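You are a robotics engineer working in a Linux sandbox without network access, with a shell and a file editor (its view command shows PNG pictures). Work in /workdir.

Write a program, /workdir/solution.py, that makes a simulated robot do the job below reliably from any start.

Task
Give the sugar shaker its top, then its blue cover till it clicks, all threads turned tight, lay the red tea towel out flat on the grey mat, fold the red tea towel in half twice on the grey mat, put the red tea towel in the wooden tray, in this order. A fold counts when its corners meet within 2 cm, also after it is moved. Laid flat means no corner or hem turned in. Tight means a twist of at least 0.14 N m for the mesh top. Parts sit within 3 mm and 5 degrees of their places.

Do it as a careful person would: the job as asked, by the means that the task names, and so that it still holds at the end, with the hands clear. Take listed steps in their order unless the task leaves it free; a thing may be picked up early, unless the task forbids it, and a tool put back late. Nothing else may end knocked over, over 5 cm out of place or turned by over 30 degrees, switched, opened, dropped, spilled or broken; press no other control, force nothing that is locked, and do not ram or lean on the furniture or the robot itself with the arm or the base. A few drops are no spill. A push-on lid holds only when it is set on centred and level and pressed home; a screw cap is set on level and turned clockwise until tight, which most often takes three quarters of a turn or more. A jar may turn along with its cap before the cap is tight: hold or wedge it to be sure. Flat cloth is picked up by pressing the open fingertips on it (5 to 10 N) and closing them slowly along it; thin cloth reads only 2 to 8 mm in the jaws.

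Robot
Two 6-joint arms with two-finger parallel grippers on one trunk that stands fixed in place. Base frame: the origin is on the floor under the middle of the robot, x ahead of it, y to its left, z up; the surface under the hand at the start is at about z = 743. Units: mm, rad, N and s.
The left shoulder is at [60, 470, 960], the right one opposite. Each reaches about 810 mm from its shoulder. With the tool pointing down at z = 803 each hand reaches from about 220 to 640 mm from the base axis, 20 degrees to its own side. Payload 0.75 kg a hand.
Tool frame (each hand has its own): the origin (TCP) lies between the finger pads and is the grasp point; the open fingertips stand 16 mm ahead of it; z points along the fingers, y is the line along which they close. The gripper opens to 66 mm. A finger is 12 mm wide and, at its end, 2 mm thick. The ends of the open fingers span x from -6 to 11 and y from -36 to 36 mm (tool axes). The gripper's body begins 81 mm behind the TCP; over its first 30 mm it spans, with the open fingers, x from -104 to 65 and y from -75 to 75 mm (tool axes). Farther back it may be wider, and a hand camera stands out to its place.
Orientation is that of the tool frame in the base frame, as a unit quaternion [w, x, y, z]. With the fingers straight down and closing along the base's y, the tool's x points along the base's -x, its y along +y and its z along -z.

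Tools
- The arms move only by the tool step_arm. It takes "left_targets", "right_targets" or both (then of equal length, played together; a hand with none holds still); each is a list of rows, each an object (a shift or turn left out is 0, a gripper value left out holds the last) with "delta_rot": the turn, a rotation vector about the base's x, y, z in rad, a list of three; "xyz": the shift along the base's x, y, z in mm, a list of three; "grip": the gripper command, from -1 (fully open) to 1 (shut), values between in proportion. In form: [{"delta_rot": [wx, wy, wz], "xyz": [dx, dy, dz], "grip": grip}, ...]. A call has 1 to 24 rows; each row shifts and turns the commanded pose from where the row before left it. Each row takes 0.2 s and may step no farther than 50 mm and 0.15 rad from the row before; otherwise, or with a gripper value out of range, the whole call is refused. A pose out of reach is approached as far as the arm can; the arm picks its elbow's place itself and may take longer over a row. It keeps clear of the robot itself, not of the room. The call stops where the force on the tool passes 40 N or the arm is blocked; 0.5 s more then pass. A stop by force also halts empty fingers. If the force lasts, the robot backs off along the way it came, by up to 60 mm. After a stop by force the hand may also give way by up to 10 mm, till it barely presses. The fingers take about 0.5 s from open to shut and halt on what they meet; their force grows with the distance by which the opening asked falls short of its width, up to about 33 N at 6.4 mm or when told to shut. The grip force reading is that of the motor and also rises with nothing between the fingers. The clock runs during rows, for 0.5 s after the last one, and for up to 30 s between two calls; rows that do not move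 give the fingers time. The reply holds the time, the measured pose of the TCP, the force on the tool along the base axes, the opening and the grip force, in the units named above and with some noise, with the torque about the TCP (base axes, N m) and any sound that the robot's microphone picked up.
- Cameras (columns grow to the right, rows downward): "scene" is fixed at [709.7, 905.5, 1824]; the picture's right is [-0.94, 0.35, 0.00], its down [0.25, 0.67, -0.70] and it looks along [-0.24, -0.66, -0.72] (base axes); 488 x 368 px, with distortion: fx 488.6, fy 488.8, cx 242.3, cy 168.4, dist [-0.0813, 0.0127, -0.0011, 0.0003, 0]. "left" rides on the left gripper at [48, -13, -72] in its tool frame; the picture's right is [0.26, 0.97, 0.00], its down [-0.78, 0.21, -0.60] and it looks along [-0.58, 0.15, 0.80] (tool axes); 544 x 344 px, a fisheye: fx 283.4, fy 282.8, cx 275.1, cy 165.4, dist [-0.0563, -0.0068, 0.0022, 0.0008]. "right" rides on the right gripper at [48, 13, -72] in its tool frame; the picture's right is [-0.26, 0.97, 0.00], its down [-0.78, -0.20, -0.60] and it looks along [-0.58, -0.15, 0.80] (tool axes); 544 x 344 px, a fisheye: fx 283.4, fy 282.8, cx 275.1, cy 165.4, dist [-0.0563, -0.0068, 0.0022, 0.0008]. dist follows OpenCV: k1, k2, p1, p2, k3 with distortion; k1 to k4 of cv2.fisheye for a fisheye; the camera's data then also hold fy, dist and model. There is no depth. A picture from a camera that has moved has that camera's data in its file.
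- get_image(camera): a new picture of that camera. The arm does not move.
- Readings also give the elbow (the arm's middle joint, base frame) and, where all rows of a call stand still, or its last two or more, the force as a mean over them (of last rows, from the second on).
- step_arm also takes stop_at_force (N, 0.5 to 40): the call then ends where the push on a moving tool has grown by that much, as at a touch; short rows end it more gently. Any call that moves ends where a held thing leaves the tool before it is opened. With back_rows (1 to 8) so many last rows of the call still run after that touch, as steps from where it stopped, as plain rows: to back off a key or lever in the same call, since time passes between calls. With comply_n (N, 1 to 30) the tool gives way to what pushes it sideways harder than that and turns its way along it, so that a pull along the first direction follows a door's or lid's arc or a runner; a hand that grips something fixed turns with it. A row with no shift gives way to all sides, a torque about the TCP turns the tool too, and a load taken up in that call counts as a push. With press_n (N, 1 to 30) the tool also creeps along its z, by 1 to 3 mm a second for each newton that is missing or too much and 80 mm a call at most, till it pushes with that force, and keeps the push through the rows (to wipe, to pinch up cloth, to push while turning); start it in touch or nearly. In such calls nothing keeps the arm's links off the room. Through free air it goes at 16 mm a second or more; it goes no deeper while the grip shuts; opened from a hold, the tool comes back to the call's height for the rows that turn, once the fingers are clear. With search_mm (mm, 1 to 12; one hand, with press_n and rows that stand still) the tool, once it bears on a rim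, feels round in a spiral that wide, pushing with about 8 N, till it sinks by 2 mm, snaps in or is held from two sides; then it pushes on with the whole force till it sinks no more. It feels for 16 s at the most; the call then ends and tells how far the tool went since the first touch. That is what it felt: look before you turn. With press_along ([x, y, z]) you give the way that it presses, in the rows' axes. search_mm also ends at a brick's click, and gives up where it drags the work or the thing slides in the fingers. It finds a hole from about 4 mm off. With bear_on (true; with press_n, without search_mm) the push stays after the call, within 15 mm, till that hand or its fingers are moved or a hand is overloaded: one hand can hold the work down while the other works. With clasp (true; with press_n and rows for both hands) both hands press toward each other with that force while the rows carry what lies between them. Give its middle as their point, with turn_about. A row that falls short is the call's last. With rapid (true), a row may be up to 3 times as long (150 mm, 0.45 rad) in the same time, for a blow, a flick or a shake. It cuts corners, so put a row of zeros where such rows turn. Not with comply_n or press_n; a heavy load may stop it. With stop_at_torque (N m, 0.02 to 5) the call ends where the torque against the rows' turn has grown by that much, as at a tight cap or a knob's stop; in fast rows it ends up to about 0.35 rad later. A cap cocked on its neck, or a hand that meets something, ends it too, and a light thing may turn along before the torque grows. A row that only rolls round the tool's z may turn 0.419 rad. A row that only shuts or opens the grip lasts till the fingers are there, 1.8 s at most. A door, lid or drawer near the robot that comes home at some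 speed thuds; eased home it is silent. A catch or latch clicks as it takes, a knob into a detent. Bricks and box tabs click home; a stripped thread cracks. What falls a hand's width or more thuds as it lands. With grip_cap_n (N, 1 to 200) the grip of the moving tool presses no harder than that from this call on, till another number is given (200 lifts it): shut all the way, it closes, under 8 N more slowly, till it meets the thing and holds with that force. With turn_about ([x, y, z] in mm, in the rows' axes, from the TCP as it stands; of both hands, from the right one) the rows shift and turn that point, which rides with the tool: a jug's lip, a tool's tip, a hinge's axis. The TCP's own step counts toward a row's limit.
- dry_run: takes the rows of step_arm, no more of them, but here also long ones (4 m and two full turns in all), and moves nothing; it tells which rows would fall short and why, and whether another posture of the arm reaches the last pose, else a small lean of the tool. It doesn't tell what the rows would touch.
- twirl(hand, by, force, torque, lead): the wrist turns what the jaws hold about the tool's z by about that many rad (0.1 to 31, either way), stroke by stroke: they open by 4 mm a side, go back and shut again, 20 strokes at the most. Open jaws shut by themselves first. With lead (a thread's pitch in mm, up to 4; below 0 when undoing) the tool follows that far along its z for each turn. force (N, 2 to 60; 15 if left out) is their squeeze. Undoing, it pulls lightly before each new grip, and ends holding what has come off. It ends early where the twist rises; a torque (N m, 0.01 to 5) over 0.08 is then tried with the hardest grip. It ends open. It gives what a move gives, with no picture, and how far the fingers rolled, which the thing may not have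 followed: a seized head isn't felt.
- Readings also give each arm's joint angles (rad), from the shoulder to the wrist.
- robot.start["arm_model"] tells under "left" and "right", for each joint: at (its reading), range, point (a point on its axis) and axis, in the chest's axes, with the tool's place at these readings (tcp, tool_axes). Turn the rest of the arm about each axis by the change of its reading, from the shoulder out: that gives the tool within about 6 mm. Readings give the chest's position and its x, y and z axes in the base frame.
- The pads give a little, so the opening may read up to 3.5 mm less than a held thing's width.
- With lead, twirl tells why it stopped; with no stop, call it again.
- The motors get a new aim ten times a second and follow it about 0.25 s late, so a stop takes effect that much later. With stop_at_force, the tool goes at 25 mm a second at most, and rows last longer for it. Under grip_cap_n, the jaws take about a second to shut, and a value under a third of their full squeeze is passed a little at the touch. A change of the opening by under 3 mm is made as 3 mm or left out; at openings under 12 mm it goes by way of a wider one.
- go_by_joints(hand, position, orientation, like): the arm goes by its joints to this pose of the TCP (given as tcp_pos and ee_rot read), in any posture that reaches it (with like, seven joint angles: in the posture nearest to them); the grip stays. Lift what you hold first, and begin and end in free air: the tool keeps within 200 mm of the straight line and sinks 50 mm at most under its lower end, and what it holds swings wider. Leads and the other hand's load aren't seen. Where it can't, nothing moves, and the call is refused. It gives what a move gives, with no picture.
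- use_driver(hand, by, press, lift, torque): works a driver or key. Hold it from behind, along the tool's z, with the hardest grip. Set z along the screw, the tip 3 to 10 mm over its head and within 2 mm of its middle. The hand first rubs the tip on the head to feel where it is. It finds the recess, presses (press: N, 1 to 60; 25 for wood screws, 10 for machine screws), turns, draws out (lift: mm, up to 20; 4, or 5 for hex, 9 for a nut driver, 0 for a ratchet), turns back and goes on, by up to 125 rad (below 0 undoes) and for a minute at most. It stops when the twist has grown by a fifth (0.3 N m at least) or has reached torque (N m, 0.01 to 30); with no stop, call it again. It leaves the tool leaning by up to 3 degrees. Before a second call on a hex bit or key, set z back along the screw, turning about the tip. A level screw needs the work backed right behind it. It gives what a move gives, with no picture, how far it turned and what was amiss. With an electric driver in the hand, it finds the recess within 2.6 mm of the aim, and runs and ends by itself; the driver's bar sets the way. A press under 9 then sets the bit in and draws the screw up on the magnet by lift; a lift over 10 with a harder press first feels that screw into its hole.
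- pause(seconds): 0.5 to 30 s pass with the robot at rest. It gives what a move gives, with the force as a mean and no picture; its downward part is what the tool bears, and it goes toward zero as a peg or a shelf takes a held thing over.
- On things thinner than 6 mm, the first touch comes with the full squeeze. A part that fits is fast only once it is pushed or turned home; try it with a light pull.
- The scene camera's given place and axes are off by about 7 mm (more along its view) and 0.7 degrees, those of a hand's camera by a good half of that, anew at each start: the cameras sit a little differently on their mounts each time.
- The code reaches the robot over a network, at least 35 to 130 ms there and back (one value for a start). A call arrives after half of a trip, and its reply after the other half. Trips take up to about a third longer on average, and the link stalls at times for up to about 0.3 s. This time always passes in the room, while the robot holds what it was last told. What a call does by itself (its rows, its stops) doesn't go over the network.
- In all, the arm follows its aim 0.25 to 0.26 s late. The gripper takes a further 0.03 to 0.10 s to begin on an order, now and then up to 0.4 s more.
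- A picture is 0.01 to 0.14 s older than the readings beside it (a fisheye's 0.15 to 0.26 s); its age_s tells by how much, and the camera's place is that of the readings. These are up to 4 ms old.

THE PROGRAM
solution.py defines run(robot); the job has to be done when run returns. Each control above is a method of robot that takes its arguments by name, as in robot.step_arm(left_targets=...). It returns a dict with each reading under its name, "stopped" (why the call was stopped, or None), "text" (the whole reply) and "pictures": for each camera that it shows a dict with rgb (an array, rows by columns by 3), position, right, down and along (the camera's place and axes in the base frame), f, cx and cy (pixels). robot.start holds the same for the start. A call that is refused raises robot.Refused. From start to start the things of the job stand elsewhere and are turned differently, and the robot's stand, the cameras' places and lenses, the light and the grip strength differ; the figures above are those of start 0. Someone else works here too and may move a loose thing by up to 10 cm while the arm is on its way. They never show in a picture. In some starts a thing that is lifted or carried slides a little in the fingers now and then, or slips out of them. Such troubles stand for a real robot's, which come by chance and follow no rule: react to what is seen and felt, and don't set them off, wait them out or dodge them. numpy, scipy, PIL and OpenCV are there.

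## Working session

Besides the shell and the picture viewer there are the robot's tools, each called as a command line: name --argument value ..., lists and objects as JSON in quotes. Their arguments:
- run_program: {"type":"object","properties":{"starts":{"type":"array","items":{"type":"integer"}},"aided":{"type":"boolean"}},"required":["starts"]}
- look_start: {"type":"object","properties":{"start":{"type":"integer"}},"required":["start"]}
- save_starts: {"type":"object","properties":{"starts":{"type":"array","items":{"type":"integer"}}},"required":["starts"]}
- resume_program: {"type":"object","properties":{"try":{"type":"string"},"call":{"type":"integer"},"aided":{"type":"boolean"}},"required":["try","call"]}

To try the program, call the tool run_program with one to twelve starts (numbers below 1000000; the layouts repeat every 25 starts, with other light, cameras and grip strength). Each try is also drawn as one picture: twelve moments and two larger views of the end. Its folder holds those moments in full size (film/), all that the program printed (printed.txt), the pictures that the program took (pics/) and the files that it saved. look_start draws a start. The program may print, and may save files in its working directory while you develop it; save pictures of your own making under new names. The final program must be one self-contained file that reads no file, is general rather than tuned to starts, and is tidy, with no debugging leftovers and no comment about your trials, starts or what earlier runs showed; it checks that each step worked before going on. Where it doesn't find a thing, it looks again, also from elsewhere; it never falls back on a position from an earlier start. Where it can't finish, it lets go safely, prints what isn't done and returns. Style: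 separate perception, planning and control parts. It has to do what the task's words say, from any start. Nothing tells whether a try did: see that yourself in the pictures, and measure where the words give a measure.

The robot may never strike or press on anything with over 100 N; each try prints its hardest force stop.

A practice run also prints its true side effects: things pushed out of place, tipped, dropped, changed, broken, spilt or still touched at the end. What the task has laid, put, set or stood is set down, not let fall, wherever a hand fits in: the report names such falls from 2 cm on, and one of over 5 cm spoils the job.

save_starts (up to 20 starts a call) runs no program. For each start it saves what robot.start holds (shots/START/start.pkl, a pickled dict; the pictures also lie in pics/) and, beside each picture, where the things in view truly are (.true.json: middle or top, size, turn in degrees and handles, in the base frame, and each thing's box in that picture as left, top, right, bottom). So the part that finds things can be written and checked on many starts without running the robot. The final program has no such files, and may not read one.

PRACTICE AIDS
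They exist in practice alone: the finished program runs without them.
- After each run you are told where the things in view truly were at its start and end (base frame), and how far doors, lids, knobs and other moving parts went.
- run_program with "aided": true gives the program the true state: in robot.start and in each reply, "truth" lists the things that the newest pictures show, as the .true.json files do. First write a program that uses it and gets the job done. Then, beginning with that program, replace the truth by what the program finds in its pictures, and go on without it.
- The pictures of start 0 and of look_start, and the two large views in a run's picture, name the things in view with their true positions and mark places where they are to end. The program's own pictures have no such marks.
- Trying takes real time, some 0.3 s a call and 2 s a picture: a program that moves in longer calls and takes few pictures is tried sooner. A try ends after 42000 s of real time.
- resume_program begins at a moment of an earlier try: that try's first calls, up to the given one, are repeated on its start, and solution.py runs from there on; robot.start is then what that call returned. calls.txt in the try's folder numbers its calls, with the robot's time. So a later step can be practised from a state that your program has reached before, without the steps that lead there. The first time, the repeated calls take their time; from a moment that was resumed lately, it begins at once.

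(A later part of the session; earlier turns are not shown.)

run_program --starts '[1038,1039,1040,1041,1042,1043,1044,1045,1046,1047,1048,1049]' --aided false

```text
start 1038: the program ran to its end; ended at 601 s after 387 calls; force stops 0; side effects: none; picture: runs/145_start1038/film.png
truly, at the start (base frame, mm): shaker can middle [654.0, -432.0, 781.0], turned -89.0 degrees; mesh top middle [772.0, -417.0, 750.0], turned -102.0 degrees; blue cover middle [660.0, 257.0, 746.0], turned -61.0 degrees; red tea towel middle [478.0, 291.0, 762.0], its own corners [[440.0, 265.0, 742.0], [474.0, 177.0, 741.0], [546.0, 192.0, 770.0], [562.0, 393.0, 741.0]], 26% lying open; grey mat top [493.0, -110.0, 743.0], turned -90.0 degrees; linen tray top [463.0, -532.0, 745.0], turned -91.0 degrees; tea towel middle [118.0, 898.0, 913.0], its own corners [[4.0, 731.0, 911.0], [9.0, 733.0, 913.0], [8.0, 740.0, 914.0], [8.0, 744.0, 916.0]], 26% lying open; wooden tray middle [463.0, -532.0, 752.0], turned -91.0 degrees
truly, at the end (base frame, mm): shaker can middle [657.0, -432.0, 781.0], turned -120.0 degrees; mesh top middle [657.0, -432.0, 822.0], turned 8.0 degrees; blue cover middle [657.0, -432.0, 831.0], turned -114.0 degrees; red tea towel middle [482.0, -541.0, 750.0], its own corners [[416.0, -444.0, 750.0], [415.0, -445.0, 748.0], [420.0, -443.0, 747.0], [422.0, -443.0, 746.0]], 25% lying open; grey mat top [493.0, -110.0, 743.0], turned -90.0 degrees; linen tray top [463.0, -532.0, 745.0], turned -91.0 degrees; wooden tray middle [463.0, -532.0, 752.0], turned -91.0 degrees; tea towel middle [118.0, 898.0, 913.0], its own corners [[4.0, 731.0, 911.0], [9.0, 733.0, 913.0], [8.0, 740.0, 914.0], [8.0, 744.0, 916.0]], 26% lying open

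start 1039: the program ran to its end; ended at 2784 s after 1678 calls; force stops 0; side effects: none; picture: runs/145_start1039/film.png
truly, at the start (base frame, mm): shaker can middle [638.0, -397.0, 781.0], turned -61.0 degrees; mesh top middle [623.0, -489.0, 750.0], turned -87.0 degrees; blue cover middle [679.0, 137.0, 746.0], turned -98.0 degrees; red tea towel middle [428.0, 341.0, 762.0], its own corners [[390.0, 315.0, 742.0], [424.0, 227.0, 741.0], [496.0, 242.0, 770.0], [512.0, 443.0, 741.0]], 26% lying open; grey mat top [443.0, -60.0, 743.0], turned -90.0 degrees; linen tray top [405.0, -459.0, 745.0], turned -96.0 degrees; wooden tray middle [405.0, -459.0, 752.0], turned -96.0 degrees
truly, at the end (base frame, mm): shaker can middle [634.0, -398.0, 781.0], turned -82.0 degrees; mesh top middle [634.0, -398.0, 822.0], turned 83.0 degrees; blue cover middle [634.0, -398.0, 831.0], turned -144.0 degrees; red tea towel middle [413.0, -471.0, 749.0], its own corners [[339.0, -383.0, 753.0], [342.0, -380.0, 749.0], [336.0, -380.0, 748.0], [337.0, -380.0, 746.0]], 26% lying open; grey mat top [443.0, -60.0, 743.0], turned -90.0 degrees; linen tray top [405.0, -459.0, 745.0], turned -96.0 degrees; wooden tray middle [405.0, -459.0, 752.0], turned -96.0 degrees
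Setback: the folded towel's corners do not meet
Setback: the towel did not open
Setback: the first fold did not come out square
Setback: the folded towel bulges as over a corner that is turned in
Setback: the towel did not come to lie flat
Setback: the folded towel bulges as over a corner that is turned in
Setback: the towel did not open
Setback: the folded towel's corners do not meet

start 1040: the program ran to its end; ended at 2425 s after 1396 calls; force stops 0; side effects: none; picture: runs/145_start1040/film.png
truly, at the start (base frame, mm): shaker can middle [699.0, -345.0, 781.0], turned -62.0 degrees; mesh top middle [674.0, -456.0, 750.0], turned -102.0 degrees; blue cover middle [594.0, 268.0, 746.0], turned -63.0 degrees; red tea towel middle [428.0, 341.0, 762.0], its own corners [[390.0, 315.0, 742.0], [424.0, 227.0, 741.0], [496.0, 242.0, 770.0], [512.0, 443.0, 741.0]], 26% lying open; grey mat top [443.0, -60.0, 743.0], turned -90.0 degrees; linen tray top [419.0, -444.0, 745.0], turned -93.0 degrees; wooden tray middle [419.0, -444.0, 752.0], turned -93.0 degrees
truly, at the end (base frame, mm): shaker can middle [700.0, -349.0, 781.0], turned -68.0 degrees; mesh top middle [700.0, -349.0, 822.0], turned 81.0 degrees; blue cover middle [700.0, -349.0, 831.0], turned -152.0 degrees; red tea towel middle [420.0, -451.0, 749.0], its own corners [[336.0, -373.0, 751.0], [330.0, -373.0, 749.0], [330.0, -373.0, 748.0], [328.0, -372.0, 746.0]], 26% lying open; grey mat top [443.0, -60.0, 743.0], turned -90.0 degrees; linen tray top [424.0, -447.0, 745.0], turned -92.0 degrees; wooden tray middle [424.0, -447.0, 752.0], turned -92.0 degrees
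Setback: the blue cover did not sit level on the top
Setback: the folded towel's corners do not meet
Setback: the folded towel's corners do not meet
Setback: the towel slipped out of the fingers
Setback: the folded towel's corners do not meet
Setback: the folded towel bulges as over a corner that is turned in

start 1041: the program ran to its end; ended at 5262 s after 2944 calls; force stops 0; side effects: none; picture: runs/145_start1041/film.png
truly, at the start (base frame, mm): shaker can middle [717.0, -352.0, 781.0], turned -85.0 degrees; mesh top middle [639.0, -351.0, 750.0], turned -95.0 degrees; blue cover middle [575.0, 277.0, 746.0], turned -89.0 degrees; red tea towel middle [428.0, 341.0, 762.0], its own corners [[390.0, 315.0, 742.0], [424.0, 227.0, 741.0], [496.0, 242.0, 770.0], [512.0, 443.0, 741.0]], 26% lying open; grey mat top [443.0, -60.0, 743.0], turned -90.0 degrees; linen tray top [414.0, -444.0, 745.0], turned -85.0 degrees; wooden tray middle [414.0, -444.0, 752.0], turned -85.0 degrees
truly, at the end (base frame, mm): shaker can middle [714.0, -353.0, 781.0], turned -89.0 degrees; mesh top middle [714.0, -353.0, 822.0], turned 76.0 degrees; blue cover middle [714.0, -353.0, 832.0], turned -180.0 degrees; red tea towel middle [431.0, -454.0, 749.0], its own corners [[331.0, -388.0, 752.0], [333.0, -388.0, 757.0], [335.0, -387.0, 746.0], [334.0, -388.0, 750.0]], 26% lying open; grey mat top [443.0, -60.0, 743.0], turned -90.0 degrees; linen tray top [427.0, -449.0, 745.0], turned -85.0 degrees; wooden tray middle [427.0, -449.0, 752.0], turned -85.0 degrees
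Setback: the shaker can is not where it was
Setback: the fingers did not get round the shaker can
Setback: the folded towel's corners do not meet
Setback: the folded towel bulges as over a corner that is turned in
Setback: the folded towel bulges as over a corner that is turned in
Setback: the folded towel bulges as over a corner that is turned in
Setback: the towel did not come to lie flat
Setback: the folded towel bulges as over a corner that is turned in
Setback: the towel did not open
Setback: the towel did not come to lie flat
Setback: the first fold did not come out square
Setback: the folded towel bulges as over a corner that is turned in
Setback: the folded towel's corners do not meet
Setback: the folded towel's corners do not meet
Setback: the folded towel bulges as over a corner that is turned in
Setback: the folded towel's corners do not meet

start 1042: the program ran to its end; ended at 771 s after 482 calls; force stops 2, the hardest at 40 N; side effects: none; picture: runs/145_start1042/film.png
truly, at the start (base frame, mm): shaker can middle [686.0, -259.0, 781.0], turned -70.0 degrees; mesh top middle [601.0, -469.0, 750.0], turned -103.0 degrees; blue cover middle [678.0, 161.0, 746.0], turned -104.0 degrees; red tea towel middle [428.0, 341.0, 762.0], its own corners [[390.0, 315.0, 742.0], [424.0, 227.0, 741.0], [496.0, 242.0, 770.0], [512.0, 443.0, 741.0]], 26% lying open; grey mat top [443.0, -60.0, 743.0], turned -90.0 degrees; linen tray top [408.0, -430.0, 745.0], turned -90.0 degrees; wooden tray middle [408.0, -430.0, 752.0], turned -90.0 degrees
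truly, at the end (base frame, mm): shaker can middle [688.0, -258.0, 781.0], turned -107.0 degrees; mesh top middle [688.0, -258.0, 822.0], turned 48.0 degrees; blue cover middle [660.0, 97.0, 746.0], turned -101.0 degrees; red tea towel middle [428.0, 341.0, 762.0], its own corners [[390.0, 315.0, 742.0], [424.0, 227.0, 741.0], [496.0, 242.0, 770.0], [512.0, 443.0, 741.0]], 26% lying open; grey mat top [443.0, -60.0, 743.0], turned -90.0 degrees; linen tray top [408.0, -430.0, 745.0], turned -90.0 degrees; wooden tray middle [408.0, -430.0, 752.0], turned -90.0 degrees
Setback: the blue cover is not where it was
Setback: the fingers did not get round the blue cover
Setback: the fingers did not get round the blue cover
Setback: the fingers did not get round the blue cover
Setback: the fingers did not get round the blue cover
Setback: the fingers did not get round the blue cover
Setback: the fingers did not get round the blue cover
Setback: the fingers did not get round the blue cover
Setback: the fingers did not get round the blue cover
Setback: the fingers did not get round the blue cover
Setback: the fingers did not get round the blue cover
Setback: the fingers did not get round the blue cover
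Setback: the fingers did not get round the blue cover
Setback: the fingers did not get round the blue cover
Setback: the fingers did not get round the blue cover
Setback: the fingers did not get round the blue cover
Setback: the blue cover was not found
Setback: the blue cover was not found
Stopped: the fingers did not get round the blue cover
Not done: give the sugar shaker its top and its cover
Not done: lay out and fold the red tea towel and put it in the tray

start 1043: the program ran to its end; ended at 2264 s after 1284 calls; force stops 0; side effects: none; picture: runs/145_start1043/film.png
truly, at the start (base frame, mm): shaker can middle [714.0, -275.0, 781.0], turned -123.0 degrees; mesh top middle [622.0, -385.0, 750.0], turned -88.0 degrees; blue cover middle [656.0, 218.0, 746.0], turned -59.0 degrees; red tea towel middle [428.0, 341.0, 762.0], its own corners [[390.0, 315.0, 742.0], [424.0, 227.0, 741.0], [496.0, 242.0, 770.0], [512.0, 443.0, 741.0]], 26% lying open; grey mat top [443.0, -60.0, 743.0], turned -90.0 degrees; linen tray top [409.0, -445.0, 745.0], turned -93.0 degrees; tea towel middle [68.0, 948.0, 913.0], its own corners [[-46.0, 781.0, 911.0], [-41.0, 783.0, 913.0], [-42.0, 790.0, 914.0], [-42.0, 794.0, 916.0]], 26% lying open; wooden tray middle [409.0, -445.0, 752.0], turned -93.0 degrees
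truly, at the end (base frame, mm): shaker can middle [718.0, -274.0, 781.0], turned -107.0 degrees; mesh top middle [718.0, -274.0, 822.0], turned 168.0 degrees; blue cover middle [718.0, -274.0, 831.0], turned -99.0 degrees; red tea towel middle [426.0, -452.0, 749.0], its own corners [[348.0, -369.0, 746.0], [345.0, -367.0, 748.0], [339.0, -370.0, 748.0], [356.0, -373.0, 751.0]], 26% lying open; grey mat top [443.0, -60.0, 743.0], turned -90.0 degrees; linen tray top [412.0, -446.0, 745.0], turned -93.0 degrees; wooden tray middle [412.0, -446.0, 752.0], turned -93.0 degrees
Setback: the mesh top is not where it was
Setback: the mesh top did not screw tight
Setback: the folded towel bulges as over a corner that is turned in
Setback: the folded towel bulges as over a corner that is turned in
Setback: the towel did not open
Setback: the folded towel bulges as over a corner that is turned in

start 1044: the program ran to its end; ended at 1087 s after 663 calls; force stops 0; side effects: none; picture: runs/145_start1044/film.png
truly, at the start (base frame, mm): shaker can middle [636.0, -298.0, 781.0], turned -121.0 degrees; mesh top middle [736.0, -350.0, 750.0], turned -62.0 degrees; blue cover middle [707.0, 240.0, 746.0], turned -79.0 degrees; red tea towel middle [428.0, 441.0, 762.0], its own corners [[390.0, 415.0, 742.0], [424.0, 327.0, 741.0], [496.0, 342.0, 770.0], [512.0, 543.0, 741.0]], 26% lying open; grey mat top [443.0, 40.0, 743.0], turned -90.0 degrees; linen tray top [423.0, -376.0, 745.0], turned -89.0 degrees; wooden tray middle [423.0, -376.0, 752.0], turned -89.0 degrees; tea towel middle [68.0, 1048.0, 913.0], its own corners [[-46.0, 881.0, 911.0], [-41.0, 883.0, 913.0], [-42.0, 890.0, 914.0], [-42.0, 894.0, 916.0]], 26% lying open
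truly, at the end (base frame, mm): shaker can middle [639.0, -296.0, 781.0], turned -136.0 degrees; mesh top middle [639.0, -296.0, 822.0], turned 64.0 degrees; blue cover middle [639.0, -296.0, 831.0], turned -111.0 degrees; red tea towel middle [437.0, -381.0, 750.0], its own corners [[350.0, -304.0, 746.0], [348.0, -302.0, 748.0], [347.0, -309.0, 749.0], [350.0, -306.0, 751.0]], 25% lying open; grey mat top [443.0, 40.0, 743.0], turned -90.0 degrees; linen tray top [423.0, -376.0, 745.0], turned -89.0 degrees; wooden tray middle [423.0, -376.0, 752.0], turned -89.0 degrees
Setback: the shaker can is not where it was
Setback: the blue cover did not sit level on the top
Setback: the blue cover did not sit level on the top
Setback: the blue cover slipped out of the fingers
Setback: the folded towel bulges as over a corner that is turned in

start 1045: the program ran to its end; ended at 1555 s after 912 calls; force stops 0; side effects: none; picture: runs/145_start1045/film.png
truly, at the start (base frame, mm): shaker can middle [713.0, -286.0, 781.0], turned -63.0 degrees; mesh top middle [676.0, -445.0, 750.0], turned -63.0 degrees; blue cover middle [566.0, 233.0, 746.0], turned -100.0 degrees; red tea towel middle [428.0, 341.0, 762.0], its own corners [[390.0, 315.0, 742.0], [424.0, 227.0, 741.0], [496.0, 242.0, 770.0], [512.0, 443.0, 741.0]], 26% lying open; grey mat top [443.0, -60.0, 743.0], turned -90.0 degrees; linen tray top [418.0, -440.0, 745.0], turned -91.0 degrees; wooden tray middle [418.0, -440.0, 752.0], turned -91.0 degrees
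truly, at the end (base frame, mm): shaker can middle [712.0, -288.0, 781.0], turned -71.0 degrees; mesh top middle [712.0, -288.0, 822.0], turned 123.0 degrees; blue cover middle [712.0, -288.0, 831.0], turned -180.0 degrees; red tea towel middle [438.0, -447.0, 751.0], its own corners [[363.0, -368.0, 754.0], [355.0, -366.0, 752.0], [356.0, -359.0, 753.0], [356.0, -357.0, 746.0]], 26% lying open; grey mat top [443.0, -60.0, 743.0], turned -90.0 degrees; linen tray top [418.0, -440.0, 745.0], turned -91.0 degrees; wooden tray middle [418.0, -440.0, 752.0], turned -91.0 degrees
Setback: the folded towel's corners do not meet
Setback: the towel slipped out of the fingers
Setback: the folded towel's corners do not meet

start 1046: the program ran to its end; ended at 3851 s after 2131 calls; force stops 0; side effects: none; picture: runs/145_start1046/film.png
truly, at the start (base frame, mm): shaker can middle [643.0, -390.0, 781.0], turned -58.0 degrees; mesh top middle [677.0, -487.0, 750.0], turned -103.0 degrees; blue cover middle [694.0, 235.0, 746.0], turned -61.0 degrees; red tea towel middle [428.0, 341.0, 762.0], its own corners [[390.0, 315.0, 742.0], [424.0, 227.0, 741.0], [496.0, 242.0, 770.0], [512.0, 443.0, 741.0]], 26% lying open; grey mat top [443.0, -60.0, 743.0], turned -90.0 degrees; linen tray top [408.0, -450.0, 745.0], turned -99.0 degrees; tea towel middle [68.0, 948.0, 913.0], its own corners [[-46.0, 781.0, 911.0], [-41.0, 783.0, 913.0], [-42.0, 790.0, 914.0], [-42.0, 794.0, 916.0]], 26% lying open; wooden tray middle [408.0, -450.0, 752.0], turned -99.0 degrees
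truly, at the end (base frame, mm): shaker can middle [642.0, -391.0, 781.0], turned -69.0 degrees; mesh top middle [642.0, -391.0, 822.0], turned 75.0 degrees; blue cover middle [642.0, -391.0, 831.0], turned -114.0 degrees; red tea towel middle [393.0, -464.0, 749.0], its own corners [[296.0, -401.0, 750.0], [302.0, -400.0, 752.0], [293.0, -388.0, 746.0], [294.0, -390.0, 748.0]], 27% lying open; grey mat top [443.0, -60.0, 743.0], turned -90.0 degrees; linen tray top [413.0, -452.0, 745.0], turned -99.0 degrees; wooden tray middle [413.0, -452.0, 752.0], turned -99.0 degrees
Setback: the mesh top is not where it was
Setback: the blue cover did not sit level on the top
Setback: the folded towel bulges as over a corner that is turned in
Setback: the towel slipped out of the fingers
Setback: the folded towel bulges as over a corner that is turned in
Setback: the folded towel's corners do not meet
Setback: the folded towel bulges as over a corner that is turned in
Setback: the folded towel's corners do not meet
Setback: the folded towel's corners do not meet
Setback: the folded towel's corners do not meet
Setback: the folded towel's corners do not meet
Setback: the folded towel's corners do not meet
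Setback: the folded towel bulges as over a corner that is turned in

start 1047: the program ran to its end; ended at 3085 s after 1819 calls; force stops 0; side effects: none; picture: runs/145_start1047/film.png
truly, at the start (base frame, mm): shaker can middle [729.0, -315.0, 781.0], turned -100.0 degrees; mesh top middle [608.0, -394.0, 750.0], turned -77.0 degrees; blue cover middle [681.0, 227.0, 746.0], turned -100.0 degrees; red tea towel middle [428.0, 341.0, 762.0], its own corners [[390.0, 315.0, 742.0], [424.0, 227.0, 741.0], [496.0, 242.0, 770.0], [512.0, 443.0, 741.0]], 26% lying open; grey mat top [443.0, -60.0, 743.0], turned -90.0 degrees; linen tray top [409.0, -454.0, 745.0], turned -86.0 degrees; tea towel middle [68.0, 948.0, 913.0], its own corners [[-46.0, 781.0, 911.0], [-41.0, 783.0, 913.0], [-42.0, 790.0, 914.0], [-42.0, 794.0, 916.0]], 26% lying open; wooden tray middle [409.0, -454.0, 752.0], turned -86.0 degrees
truly, at the end (base frame, mm): shaker can middle [730.0, -314.0, 781.0], turned -112.0 degrees; mesh top middle [730.0, -314.0, 822.0], turned 137.0 degrees; blue cover middle [730.0, -314.0, 832.0], turned -148.0 degrees; red tea towel middle [411.0, -451.0, 749.0], its own corners [[313.0, -393.0, 754.0], [310.0, -395.0, 754.0], [310.0, -385.0, 748.0], [309.0, -383.0, 746.0]], 27% lying open; grey mat top [443.0, -60.0, 743.0], turned -90.0 degrees; linen tray top [410.0, -454.0, 745.0], turned -86.0 degrees; wooden tray middle [410.0, -454.0, 752.0], turned -86.0 degrees
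Setback: the folded towel's corners do not meet
Setback: the towel did not come to lie flat
Setback: the towel did not come to lie flat
Setback: the towel did not come to lie flat
Setback: the towel did not come to lie flat
Setback: the towel did not come to lie flat

start 1048: the program ran to its end; ended at 904 s after 547 calls; force stops 0; side effects: none; picture: runs/145_start1048/film.png
truly, at the start (base frame, mm): shaker can middle [667.0, -305.0, 781.0], turned -79.0 degrees; mesh top middle [659.0, -408.0, 750.0], turned -77.0 degrees; blue cover middle [691.0, 242.0, 746.0], turned -72.0 degrees; red tea towel middle [428.0, 441.0, 762.0], its own corners [[390.0, 415.0, 742.0], [424.0, 327.0, 741.0], [496.0, 342.0, 770.0], [512.0, 543.0, 741.0]], 26% lying open; grey mat top [443.0, 40.0, 743.0], turned -90.0 degrees; linen tray top [419.0, -369.0, 745.0], turned -87.0 degrees; tea towel middle [68.0, 1048.0, 913.0], its own corners [[-46.0, 881.0, 911.0], [-41.0, 883.0, 913.0], [-42.0, 890.0, 914.0], [-42.0, 894.0, 916.0]], 26% lying open
truly, at the end (base frame, mm): shaker can middle [668.0, -304.0, 781.0], turned -102.0 degrees; mesh top middle [668.0, -304.0, 822.0], turned 56.0 degrees; blue cover middle [668.0, -304.0, 831.0], turned -161.0 degrees; red tea towel middle [428.0, -369.0, 750.0], its own corners [[339.0, -303.0, 750.0], [337.0, -300.0, 755.0], [339.0, -293.0, 746.0], [337.0, -292.0, 747.0]], 26% lying open; grey mat top [443.0, 40.0, 743.0], turned -90.0 degrees; linen tray top [419.0, -369.0, 745.0], turned -87.0 degrees; wooden tray middle [419.0, -369.0, 752.0], turned -87.0 degrees
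Setback: the folded towel's corners do not meet

start 1049: the program ran to its end; ended at 51 s after 48 calls; force stops 0; side effects: none; picture: runs/145_start1049/film.png
truly, at the start (base frame, mm): shaker can middle [734.0, -231.0, 781.0], turned -65.0 degrees; mesh top middle [631.0, -424.0, 750.0], turned -67.0 degrees; blue cover middle [731.0, 278.0, 746.0], turned -120.0 degrees; red tea towel middle [428.0, 441.0, 762.0], its own corners [[390.0, 415.0, 742.0], [424.0, 327.0, 741.0], [496.0, 342.0, 770.0], [512.0, 543.0, 741.0]], 26% lying open; grey mat top [443.0, 40.0, 743.0], turned -90.0 degrees; linen tray top [415.0, -365.0, 745.0], turned -85.0 degrees; tea towel middle [68.0, 1048.0, 913.0], its own corners [[-46.0, 881.0, 911.0], [-41.0, 883.0, 913.0], [-42.0, 890.0, 914.0], [-42.0, 894.0, 916.0]], 26% lying open
truly, at the end (base frame, mm): shaker can middle [734.0, -231.0, 781.0], turned -65.0 degrees; mesh top middle [631.0, -424.0, 750.0], turned -67.0 degrees; blue cover middle [731.0, 278.0, 746.0], turned -120.0 degrees; red tea towel middle [428.0, 441.0, 762.0], its own corners [[390.0, 415.0, 742.0], [424.0, 327.0, 741.0], [496.0, 342.0, 770.0], [512.0, 543.0, 741.0]], 26% lying open; grey mat top [443.0, 40.0, 743.0], turned -90.0 degrees; linen tray top [415.0, -365.0, 745.0], turned -85.0 degrees; wooden tray middle [415.0, -365.0, 752.0], turned -85.0 degrees
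Setback: the hand cameras could not be calibrated on the mat
Setback: the hand cameras could not be calibrated on the mat
Stopped: the hand cameras could not be calibrated on the mat
Not done: get ready
Not done: give the sugar shaker its top and its cover
Not done: lay out and fold the red tea towel and put it in the tray
```

```bash
cd /workdir; cat src/60_setup.py; sed -n 95,273p src/10_camera.py; ls runs/145_start1049/pics runs/145_start1042/pics | head -150
```

```text
# ======================================================================================
# Planning: getting ready
# ======================================================================================

TRAVEL_Z = 960.0


def rest_pose(hand):
    return tool_pose([340.0, SIDE[hand] * 600.0, 1020.0], SIDE[hand] * 0.3)


def viewing_pose(rig, hand, eye, target, azimuth):
    """The tool pose that puts its camera at the eye, aimed at the target, with the fingers toward the azimuth."""
    along = unit(np.asarray(target, float) - eye)
    right = unit(np.cross(level_direction(azimuth), along))
    camera = frame(eye, np.array([right, np.cross(along, right), along]).T)
    return camera @ inverse(rig.calibration.seats[hand])


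def facing(hand, tip, lean, inward=np.pi / 2):
    """A pose in which the hand points from its own side toward the other hand's."""
    return tip_pose(tip, tool_pose(np.zeros(3), -SIDE[hand] * inward, lean))


def nearest_hand(rig, point):
    return min(HANDS, key=lambda hand: rig.arms[hand].distance(point))


def overlooking(rig, hand, target, height, swing=0.0, ahead=0.3):
    """A pose for a picture of a place on the table; the camera aims past it by a share of its height."""
    arm = rig.arms[hand]
    azimuth = arm.bearing(target) + swing
    target = at_height(target, MAT_Z)
    for setback in (0.35, 0.6, 0.9, 1.3):
        eye = target + height * (UP - setback * level_direction(azimuth))
        pose = viewing_pose(rig, hand, eye, target + ahead * height * level_direction(azimuth), azimuth)
        if arm.reaches(pose):
            break
    return pose


def look_down(rig, targets, height, swing=0.0, ahead=0.3):
    """Pictures from above of one place for each hand; an arm whose wrist has flipped over is put right first."""
    retire(rig, [hand for hand in targets if abs(rig.arms[hand].joints[3]) > 2.3])
    rig.move({hand: overlooking(rig, hand, target, height, swing, ahead) for hand, target in targets.items()},
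             grip=OPEN, rest=3)
    return [rig.look(hand) for hand in targets]


def look_twice(rig, hand, target, height):
    """Two pictures of one place that make up for what the fingers hide."""
    return [look_down(rig, {hand: target}, height, swing, ahead)[0] for swing, ahead in ((-0.4, 0.1), (0.4, 0.4))]


def rise(rig, hands, z=TRAVEL_Z - 40):
    """Lifts hands to a height, drawing them back where the reach asks, and unwinds their wrists."""
    lifts = {}
    for hand in hands:
        arm = rig.arms[hand]
        lift = shifted(arm.pose, UP * max(z - arm.position[2], 0))
        while arm.chain.solve(lift, arm.joints)[1] > 0.5 and arm.distance(lift[:3, 3]) > 500:
            lift = shifted(lift, -15 * level_direction(arm.bearing(lift[:3, 3])))
        lifts[hand] = lift
    if any(pose_gap(lifts[hand], rig.arms[hand].pose)[0] > 5 for hand in hands):
        rig.move(lifts, speed=200.0)
    for hand in hands:
        if abs(rig.arms[hand].joints[5]) > 1.6 and abs(rig.arms[hand].joints[3]) < 0.8:
            rig.roll(hand, -rig.arms[hand].joints[5])


def retire(rig, hands):
    """Lifts hands and takes them out to their sides, in the usual posture."""
    hands = [hand for hand in hands if pose_gap(rig.arms[hand].pose, rest_pose(hand))[0] > 25]
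    if hands:
        rise(rig, hands)
        rig.move({hand: rest_pose(hand) for hand in hands}, speed=240.0)
    for hand in hands:
        if abs(rig.arms[hand].joints[3]) > 1.5 or pose_gap(rig.arms[hand].pose, rest_pose(hand))[1] > 0.3:
            rig.untangle(hand, rest_pose(hand))


def calibrate(rig):
    """Finds the mat and calibrates the arms and cameras on it."""
    calibration = rig.calibration
    retire(rig, HANDS)
    shots = [rig.shot("scene")]
    calibration.mat = find_mat([shots[0][1]])
    if calibration.mat is None:
        rig.move({hand: tool_pose([330.0, SIDE[hand] * 260.0, 1080.0], -SIDE[hand] * 1.1) for hand in HANDS}, rest=2)
        calibration.mat = find_mat([rig.shot(hand)[1] for hand in HANDS])
    if calibration.mat is None:
        raise Failure("the grey mat was not found")
    centre = at_height(calibration.mat, MAT_Z)
    stations = [(0, 330, 330, 0.0), (-170, 290, 250, 0.5), (-220, 170, 330, 0.0), (-150, 170, 210, -0.5),
                (-70, 210, 320, -0.6), (-40, 240, 200, 0.0), (20, 300, 250, 0.4)]
    for x, y, z, twist in stations:
        goals = {}
        for hand in HANDS:
            eye = centre + [x, SIDE[hand] * (y + 20), z]
            target = centre + [0.2 * x, 0.2 * SIDE[hand] * y, 0]
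            goals[hand] = viewing_pose(rig, hand, eye, target, heading(target - eye) + SIDE[hand] * twist)
        rig.move(goals, speed=240.0, rest=3)
        shots += [rig.shot(hand) for hand in HANDS]
    agreeing = np.array(calibration.fit(shots))
    if min(np.median(agreeing[1::2]), np.median(agreeing[2::2])) < 20:
        raise Failure("the hand cameras could not be calibrated on the mat")

    def place(self, cells):
        return np.asarray(cells, float)[..., ::-1] * self.step + self.origin

    def view(self, camera, z):
        """The picture as seen from above on the plane at height z, and where it is valid."""
        pixels = camera.project(np.dstack([self.xy, np.full(self.xy.shape[:2], z)]))
        return sample(camera.rgb, pixels), camera.sees(pixels)


def table_white(camera):
    """The colour in which this picture shows the bare table."""
    colours, valid = Grid(TABLE_AREA, 8.0).view(camera, TABLE_Z)
    colours = colours[valid]
    if len(colours) < 20:
        return np.full(3, 200.0)
    level = colours.min(1)
    return np.maximum(np.median(colours[level >= np.percentile(level, 80)], axis=0), 30.0)


def peak_offsets(scores):
    """For each row, the interpolated index of its highest score, and that score."""
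    rows = np.arange(len(scores))
    best = np.clip(scores.argmax(1), 1, scores.shape[1] - 2)
    before, peak, after = scores[rows, best - 1], scores[rows, best], scores[rows, best + 1]
    return best + np.clip(0.5 * (before - after) / np.minimum(before - 2 * peak + after, -1e-6), -0.5, 0.5), peak


def picture_normals(camera, points, tangents, outward):
    """Pixels of outline points and the outline's outward normals in the picture."""
    pixels = camera.project(points)
    along = camera.project(points + tangents) - pixels
    normals = unit(np.stack([-along[:, 1], along[:, 0]], 1))
    return pixels, normals * np.sign(np.sum((camera.project(points + outward) - pixels) * normals, 1))[:, None]


# ======================================================================================
# Perception: the mat, and calibration on its edges
# ======================================================================================

def best_rectangle(grid, inside, outside, size, rim, angles):
    """The rectangle that best covers one score map and is rimmed by another: x, y, angle, score."""
    reach = int((np.hypot(*size) / 2 + rim) / grid.step) + 1
    local = np.mgrid[-reach:reach + 1, -reach:reach + 1].transpose(1, 2, 0) * grid.step
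    best = (0.0, 0.0, 0.0, -np.inf)
    for angle in angles:
        beyond = (np.abs(local @ turn(angle * UP)[:2, :2]) - size / 2).max(2)
        score = 0.0
        for values, kernel in ((inside, beyond < 0), (outside, (beyond > 0) & (beyond < rim))):
            score = score + cv2.filter2D(values.astype(np.float32), -1, (kernel / kernel.sum()).astype(np.float32),
                                         borderType=cv2.BORDER_CONSTANT) / 2
        cell = np.unravel_index(score.argmax(), score.shape)
        if score[cell] > best[3]:
            best = (*grid.xy[cell], angle, score[cell])
    return best


def find_mat(cameras):
    """Rough x, y and angle of the mat, or None."""
    grid = Grid(TABLE_AREA, 5.0)
    grey_blue, bright = np.zeros((2,) + grid.xy.shape[:2])
    for camera in cameras:
        colours, valid = grid.view(camera, MAT_Z)
        colours = colours / table_white(camera)
        level = colours.mean(2)
        grey_blue += valid & (level > 0.22) & (level < 0.72) & (colours[..., 2] > 1.04 * colours[..., 0])
        bright += valid & (level > 0.72) & (colours[..., 2] > 0.85 * colours[..., 0])
    contrast = np.clip(grey_blue - bright, -1, 1)
    *mat, score = best_rectangle(grid, contrast, -contrast, MAT_SIZE, 20.0, np.radians(np.arange(-30, 31, 3)))
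    return np.array(mat) if score > 0.4 else None


def mat_frame(mat):
    return frame(at_height(mat, MAT_Z), turn(mat[2] * UP))


def mat_edges(camera, mat, reach):
    """Points on the mat's edge in its own frame, where the picture shows them, and the normals there."""
    points, outward = [], []
    for axis, sign in itertools.product((0, 1), (-1, 1)):
        for place in np.arange(8 - MAT_SIZE[1 - axis] / 2, MAT_SIZE[1 - axis] / 2 - 7, 12.0):
            outward.append(sign * np.eye(3)[axis])
            points.append(outward[-1] * MAT_SIZE[axis] / 2 + place * np.eye(3)[1 - axis])
    points, outward, pose = np.array(points), np.array(outward), mat_frame(mat)
    side_shows = np.sum((carry(inverse(pose), camera.position) - points) * outward, 1) > 0
    points[side_shows, 2] = TABLE_Z - MAT_Z
    outward = outward @ pose[:3, :3].T
    pixels, normals = picture_normals(camera, carry(pose, points), np.cross(outward, UP), outward)
    steps = np.arange(-reach - 4, reach + 4.1, 0.5)
    probes = pixels[:, None] + normals[:, None] * steps[:, None]
    colours = sample(cv2.GaussianBlur(camera.rgb, (0, 0), 0.7), probes) + 1.0
    grey, blueness, seen = colours.mean(2), colours[..., 2] / colours[..., 0], camera.sees(probes)
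    inner, outer = np.s_[:, :-16], np.s_[:, 16:]
    likely = (seen[inner] & seen[outer] & (grey[inner] > 0.25 * grey[outer]) & (grey[outer] > 1.25 * grey[inner])
              & (blueness[inner] > 1.04 * blueness[outer]) & (blueness[outer] > 0.7 * blueness[inner]))
    index, rise = peak_offsets(np.where(likely, grey[:, 9:-7] - grey[:, 7:-9], 0.0))
    found = rise > 6
    pixels = pixels + normals * (0.5 * index - reach)[:, None]
    return points[found], pixels[found], normals[found]


def finger_edges(camera, hand, reach):
    """The same for the outline of the open fingertips; the camera is placed in the tool's frame."""
    points, tangents, outward = [], [], []
    for side, near in ((SIDE[hand], 0.0), (-SIDE[hand], 0.8)):
        for end, along, out in (([-0.5, 32.5, 14], [3, 0, 0], [0, -1, 0]),
                                ([-2.4, 33 + near, 12], [-0.8, 0, -4], [0, -1, 0]),
                                ([9.5 + near, 33.5, 13], [0.65, 1.35, -3], [1, 0, 0])):
            for count in (0.7, 1.7, 2.7):
                points.append((np.array(end) + count * np.array(along)) * [1, side, 1])
                tangents.append(unit(along) * [1, side, 1])
                outward.append(np.array(out) * [1, side, 1])
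    points = np.array(points)
    pixels, normals = picture_normals(camera, points, np.array(tangents), np.array(outward))
    steps = np.arange(-reach - 1, reach + 1.1, 0.5)
    probes = pixels[:, None] + normals[:, None] * steps[:, None]
    grey = sample(cv2.GaussianBlur(camera.rgb.mean(2), (0, 0), 0.7), probes)
    index, rise = peak_offsets((grey[:, 4:] - grey[:, :-4]) * (grey[:, :-4] < 1.2 * grey.min() + 40))
    found = rise > 10
    return points[found], (pixels + normals * (0.5 * index - reach)[:, None])[found], normals[found]


class Calibration:
    """Offsets of the joint readings, errors of the camera mounts, and the place of the mat."""

    JOINT_SPREAD = np.array([0.02, 0.02, 0.02, 0.04, 0.03, 0.06])
    HAND_SPREAD = np.array([4.0, 4.0, 4.0, 0.006, 0.006, 0.006])
    SCENE_SPREAD = np.array([8.0, 8.0, 12.0, 0.012, 0.012, 0.012])
    MAT_SPREAD = np.array([30.0, 30.0, 0.1])

    def __init__(self, chains, seats):
        self.chains, self.seats = chains, seats
        self.offsets = {hand: np.zeros(6) for hand in HANDS}
        self.mounts = {name: np.zeros(6) for name in HANDS + ("scene",)}
        self.mat = None

    def correction(self, hand, joints):
        """Takes poses that the readings give at these joint angles to the true ones."""
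        chain = self.chains[hand]
        return chain.pose(joints + self.offsets[hand]) @ inverse(chain.pose(joints))

    def mount(self, name):
        return frame(self.mounts[name][:3], turn(self.mounts[name][3:]))

    def seat(self, hand):
        """The true pose of a hand's camera in its tool frame."""
        return self.seats[hand] @ self.mount(hand)

    def corrected(self, name, camera, joints):
        pose = camera.pose @ self.mount(name)
        return camera.placed(pose if name == "scene" else self.correction(name, joints) @ pose)

    def fit(self, shots):
        """Adjusts everything to (name, camera, joints) shots; gives each one's count of agreeing mat points."""
        blocks = [self.offsets[hand] for hand in HANDS] + list(self.mounts.values()) + [self.mat]
        spread = np.concatenate([self.JOINT_SPREAD] * 2 + [self.HAND_SPREAD] * 2 + [self.SCENE_SPREAD, self.MAT_SPREAD])
        expected = np.r_[np.zeros(30), self.mat]
        scaled = (np.concatenate(blocks) - expected) / spread
        by_hand = [(name, camera) for name, camera, _ in shots if name in HANDS]

        def misses(values):
            for block, part in zip(blocks, np.split(expected + values * spread, np.arange(6, 31, 6))):
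                block[:] = part
            to_mat = inverse(mat_frame(self.mat))
            cameras = [self.corrected(*shot) for shot in shots]
            cameras = [camera.placed(to_mat @ camera.pose) for camera in cameras]
            cameras += [camera.placed(self.seat(hand)) for hand, camera in by_hand]
            return [np.sum((camera.project(points) - pixels) * normals, 1)
                    for camera, (points, pixels, normals) in zip(cameras, edges)]

        for reach in (30, 14, 8, 4, 3):
            edges = [mat_edges(self.corrected(*shot), self.mat, reach) for shot in shots]
            if reach < 30:
                edges += [finger_edges(camera.placed(self.seat(hand)), hand, reach) for hand, camera in by_hand]
            scale = max(reach / 8, 0.4)
            scaled = least_squares(lambda values: np.r_[np.concatenate(misses(values)) / scale, values], scaled,
                                   loss="soft_l1" if reach > 5 else "cauchy", max_nfev=6).x
            agreeing = [int(np.sum(np.abs(miss) < 1.0)) for miss in misses(scaled)]
        return agreeing[:len(shots)]

runs/145_start1042/pics:
000_left.json
000_left.png
000_right.json
000_right.png
000_scene.json
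000_scene.png
003_scene.json
003_scene.png
005_left.json
005_left.png
006_right.json
006_right.png
009_left.json
009_left.png
010_right.json
010_right.png
012_left.json
012_left.png
013_right.json
013_right.png
015_left.json
015_left.png
016_right.json
016_right.png
019_left.json
019_left.png
020_right.json
020_right.png
022_left.json
022_left.png
023_right.json
023_right.png
026_left.json
026_left.png
027_right.json
027_right.png
031_scene.json
031_scene.png
034_right.json
034_right.png
036_right.json
036_right.png
040_right.json
040_right.png
047_right.json
047_right.png
057_right.json
057_right.png
065_right.json
065_right.png
068_right.json
068_right.png
070_right.json
070_right.png
073_right.json
073_right.png
076_right.json
076_right.png
082_right.json
082_right.png
089_right.json
089_right.png
098_right.json
098_right.png
105_right.json
105_right.png
110_right.json
110_right.png
112_right.json
112_right.png
115_right.json
115_right.png
137_right.json
137_right.png
149_right.json
149_right.png
155_right.json
155_right.png
161_scene.json
161_scene.png
163_left.json
163_left.png
165_left.json
165_left.png
168_left.json
168_left.png
173_left.json
173_left.png
175_left.json
175_left.png
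178_left.json
178_left.png
185_left.json
185_left.png
187_left.json
187_left.png
191_left.json
191_left.png
197_left.json
197_left.png
199_left.json
199_left.png
203_left.json
203_left.png
211_left.json
211_left.png
214_left.json
214_left.png
217_left.json
217_left.png
224_left.json
224_left.png
227_left.json
227_left.png
230_left.json
230_left.png
236_left.json
236_left.png
239_left.json
239_left.png
242_left.json
242_left.png
252_left.json
252_left.png
254_left.json
254_left.png
256_left.json
256_left.png
258_left.json
258_left.png
261_right.json
261_right.png
264_right.json
264_right.png
267_scene.json
267_scene.png
269_left.json
269_left.png
271_left.json
271_left.png
274_left.json
274_left.png
281_left.json
281_left.png
283_left.json
283_left.png
286_left.json
286_left.png
293_left.json
```

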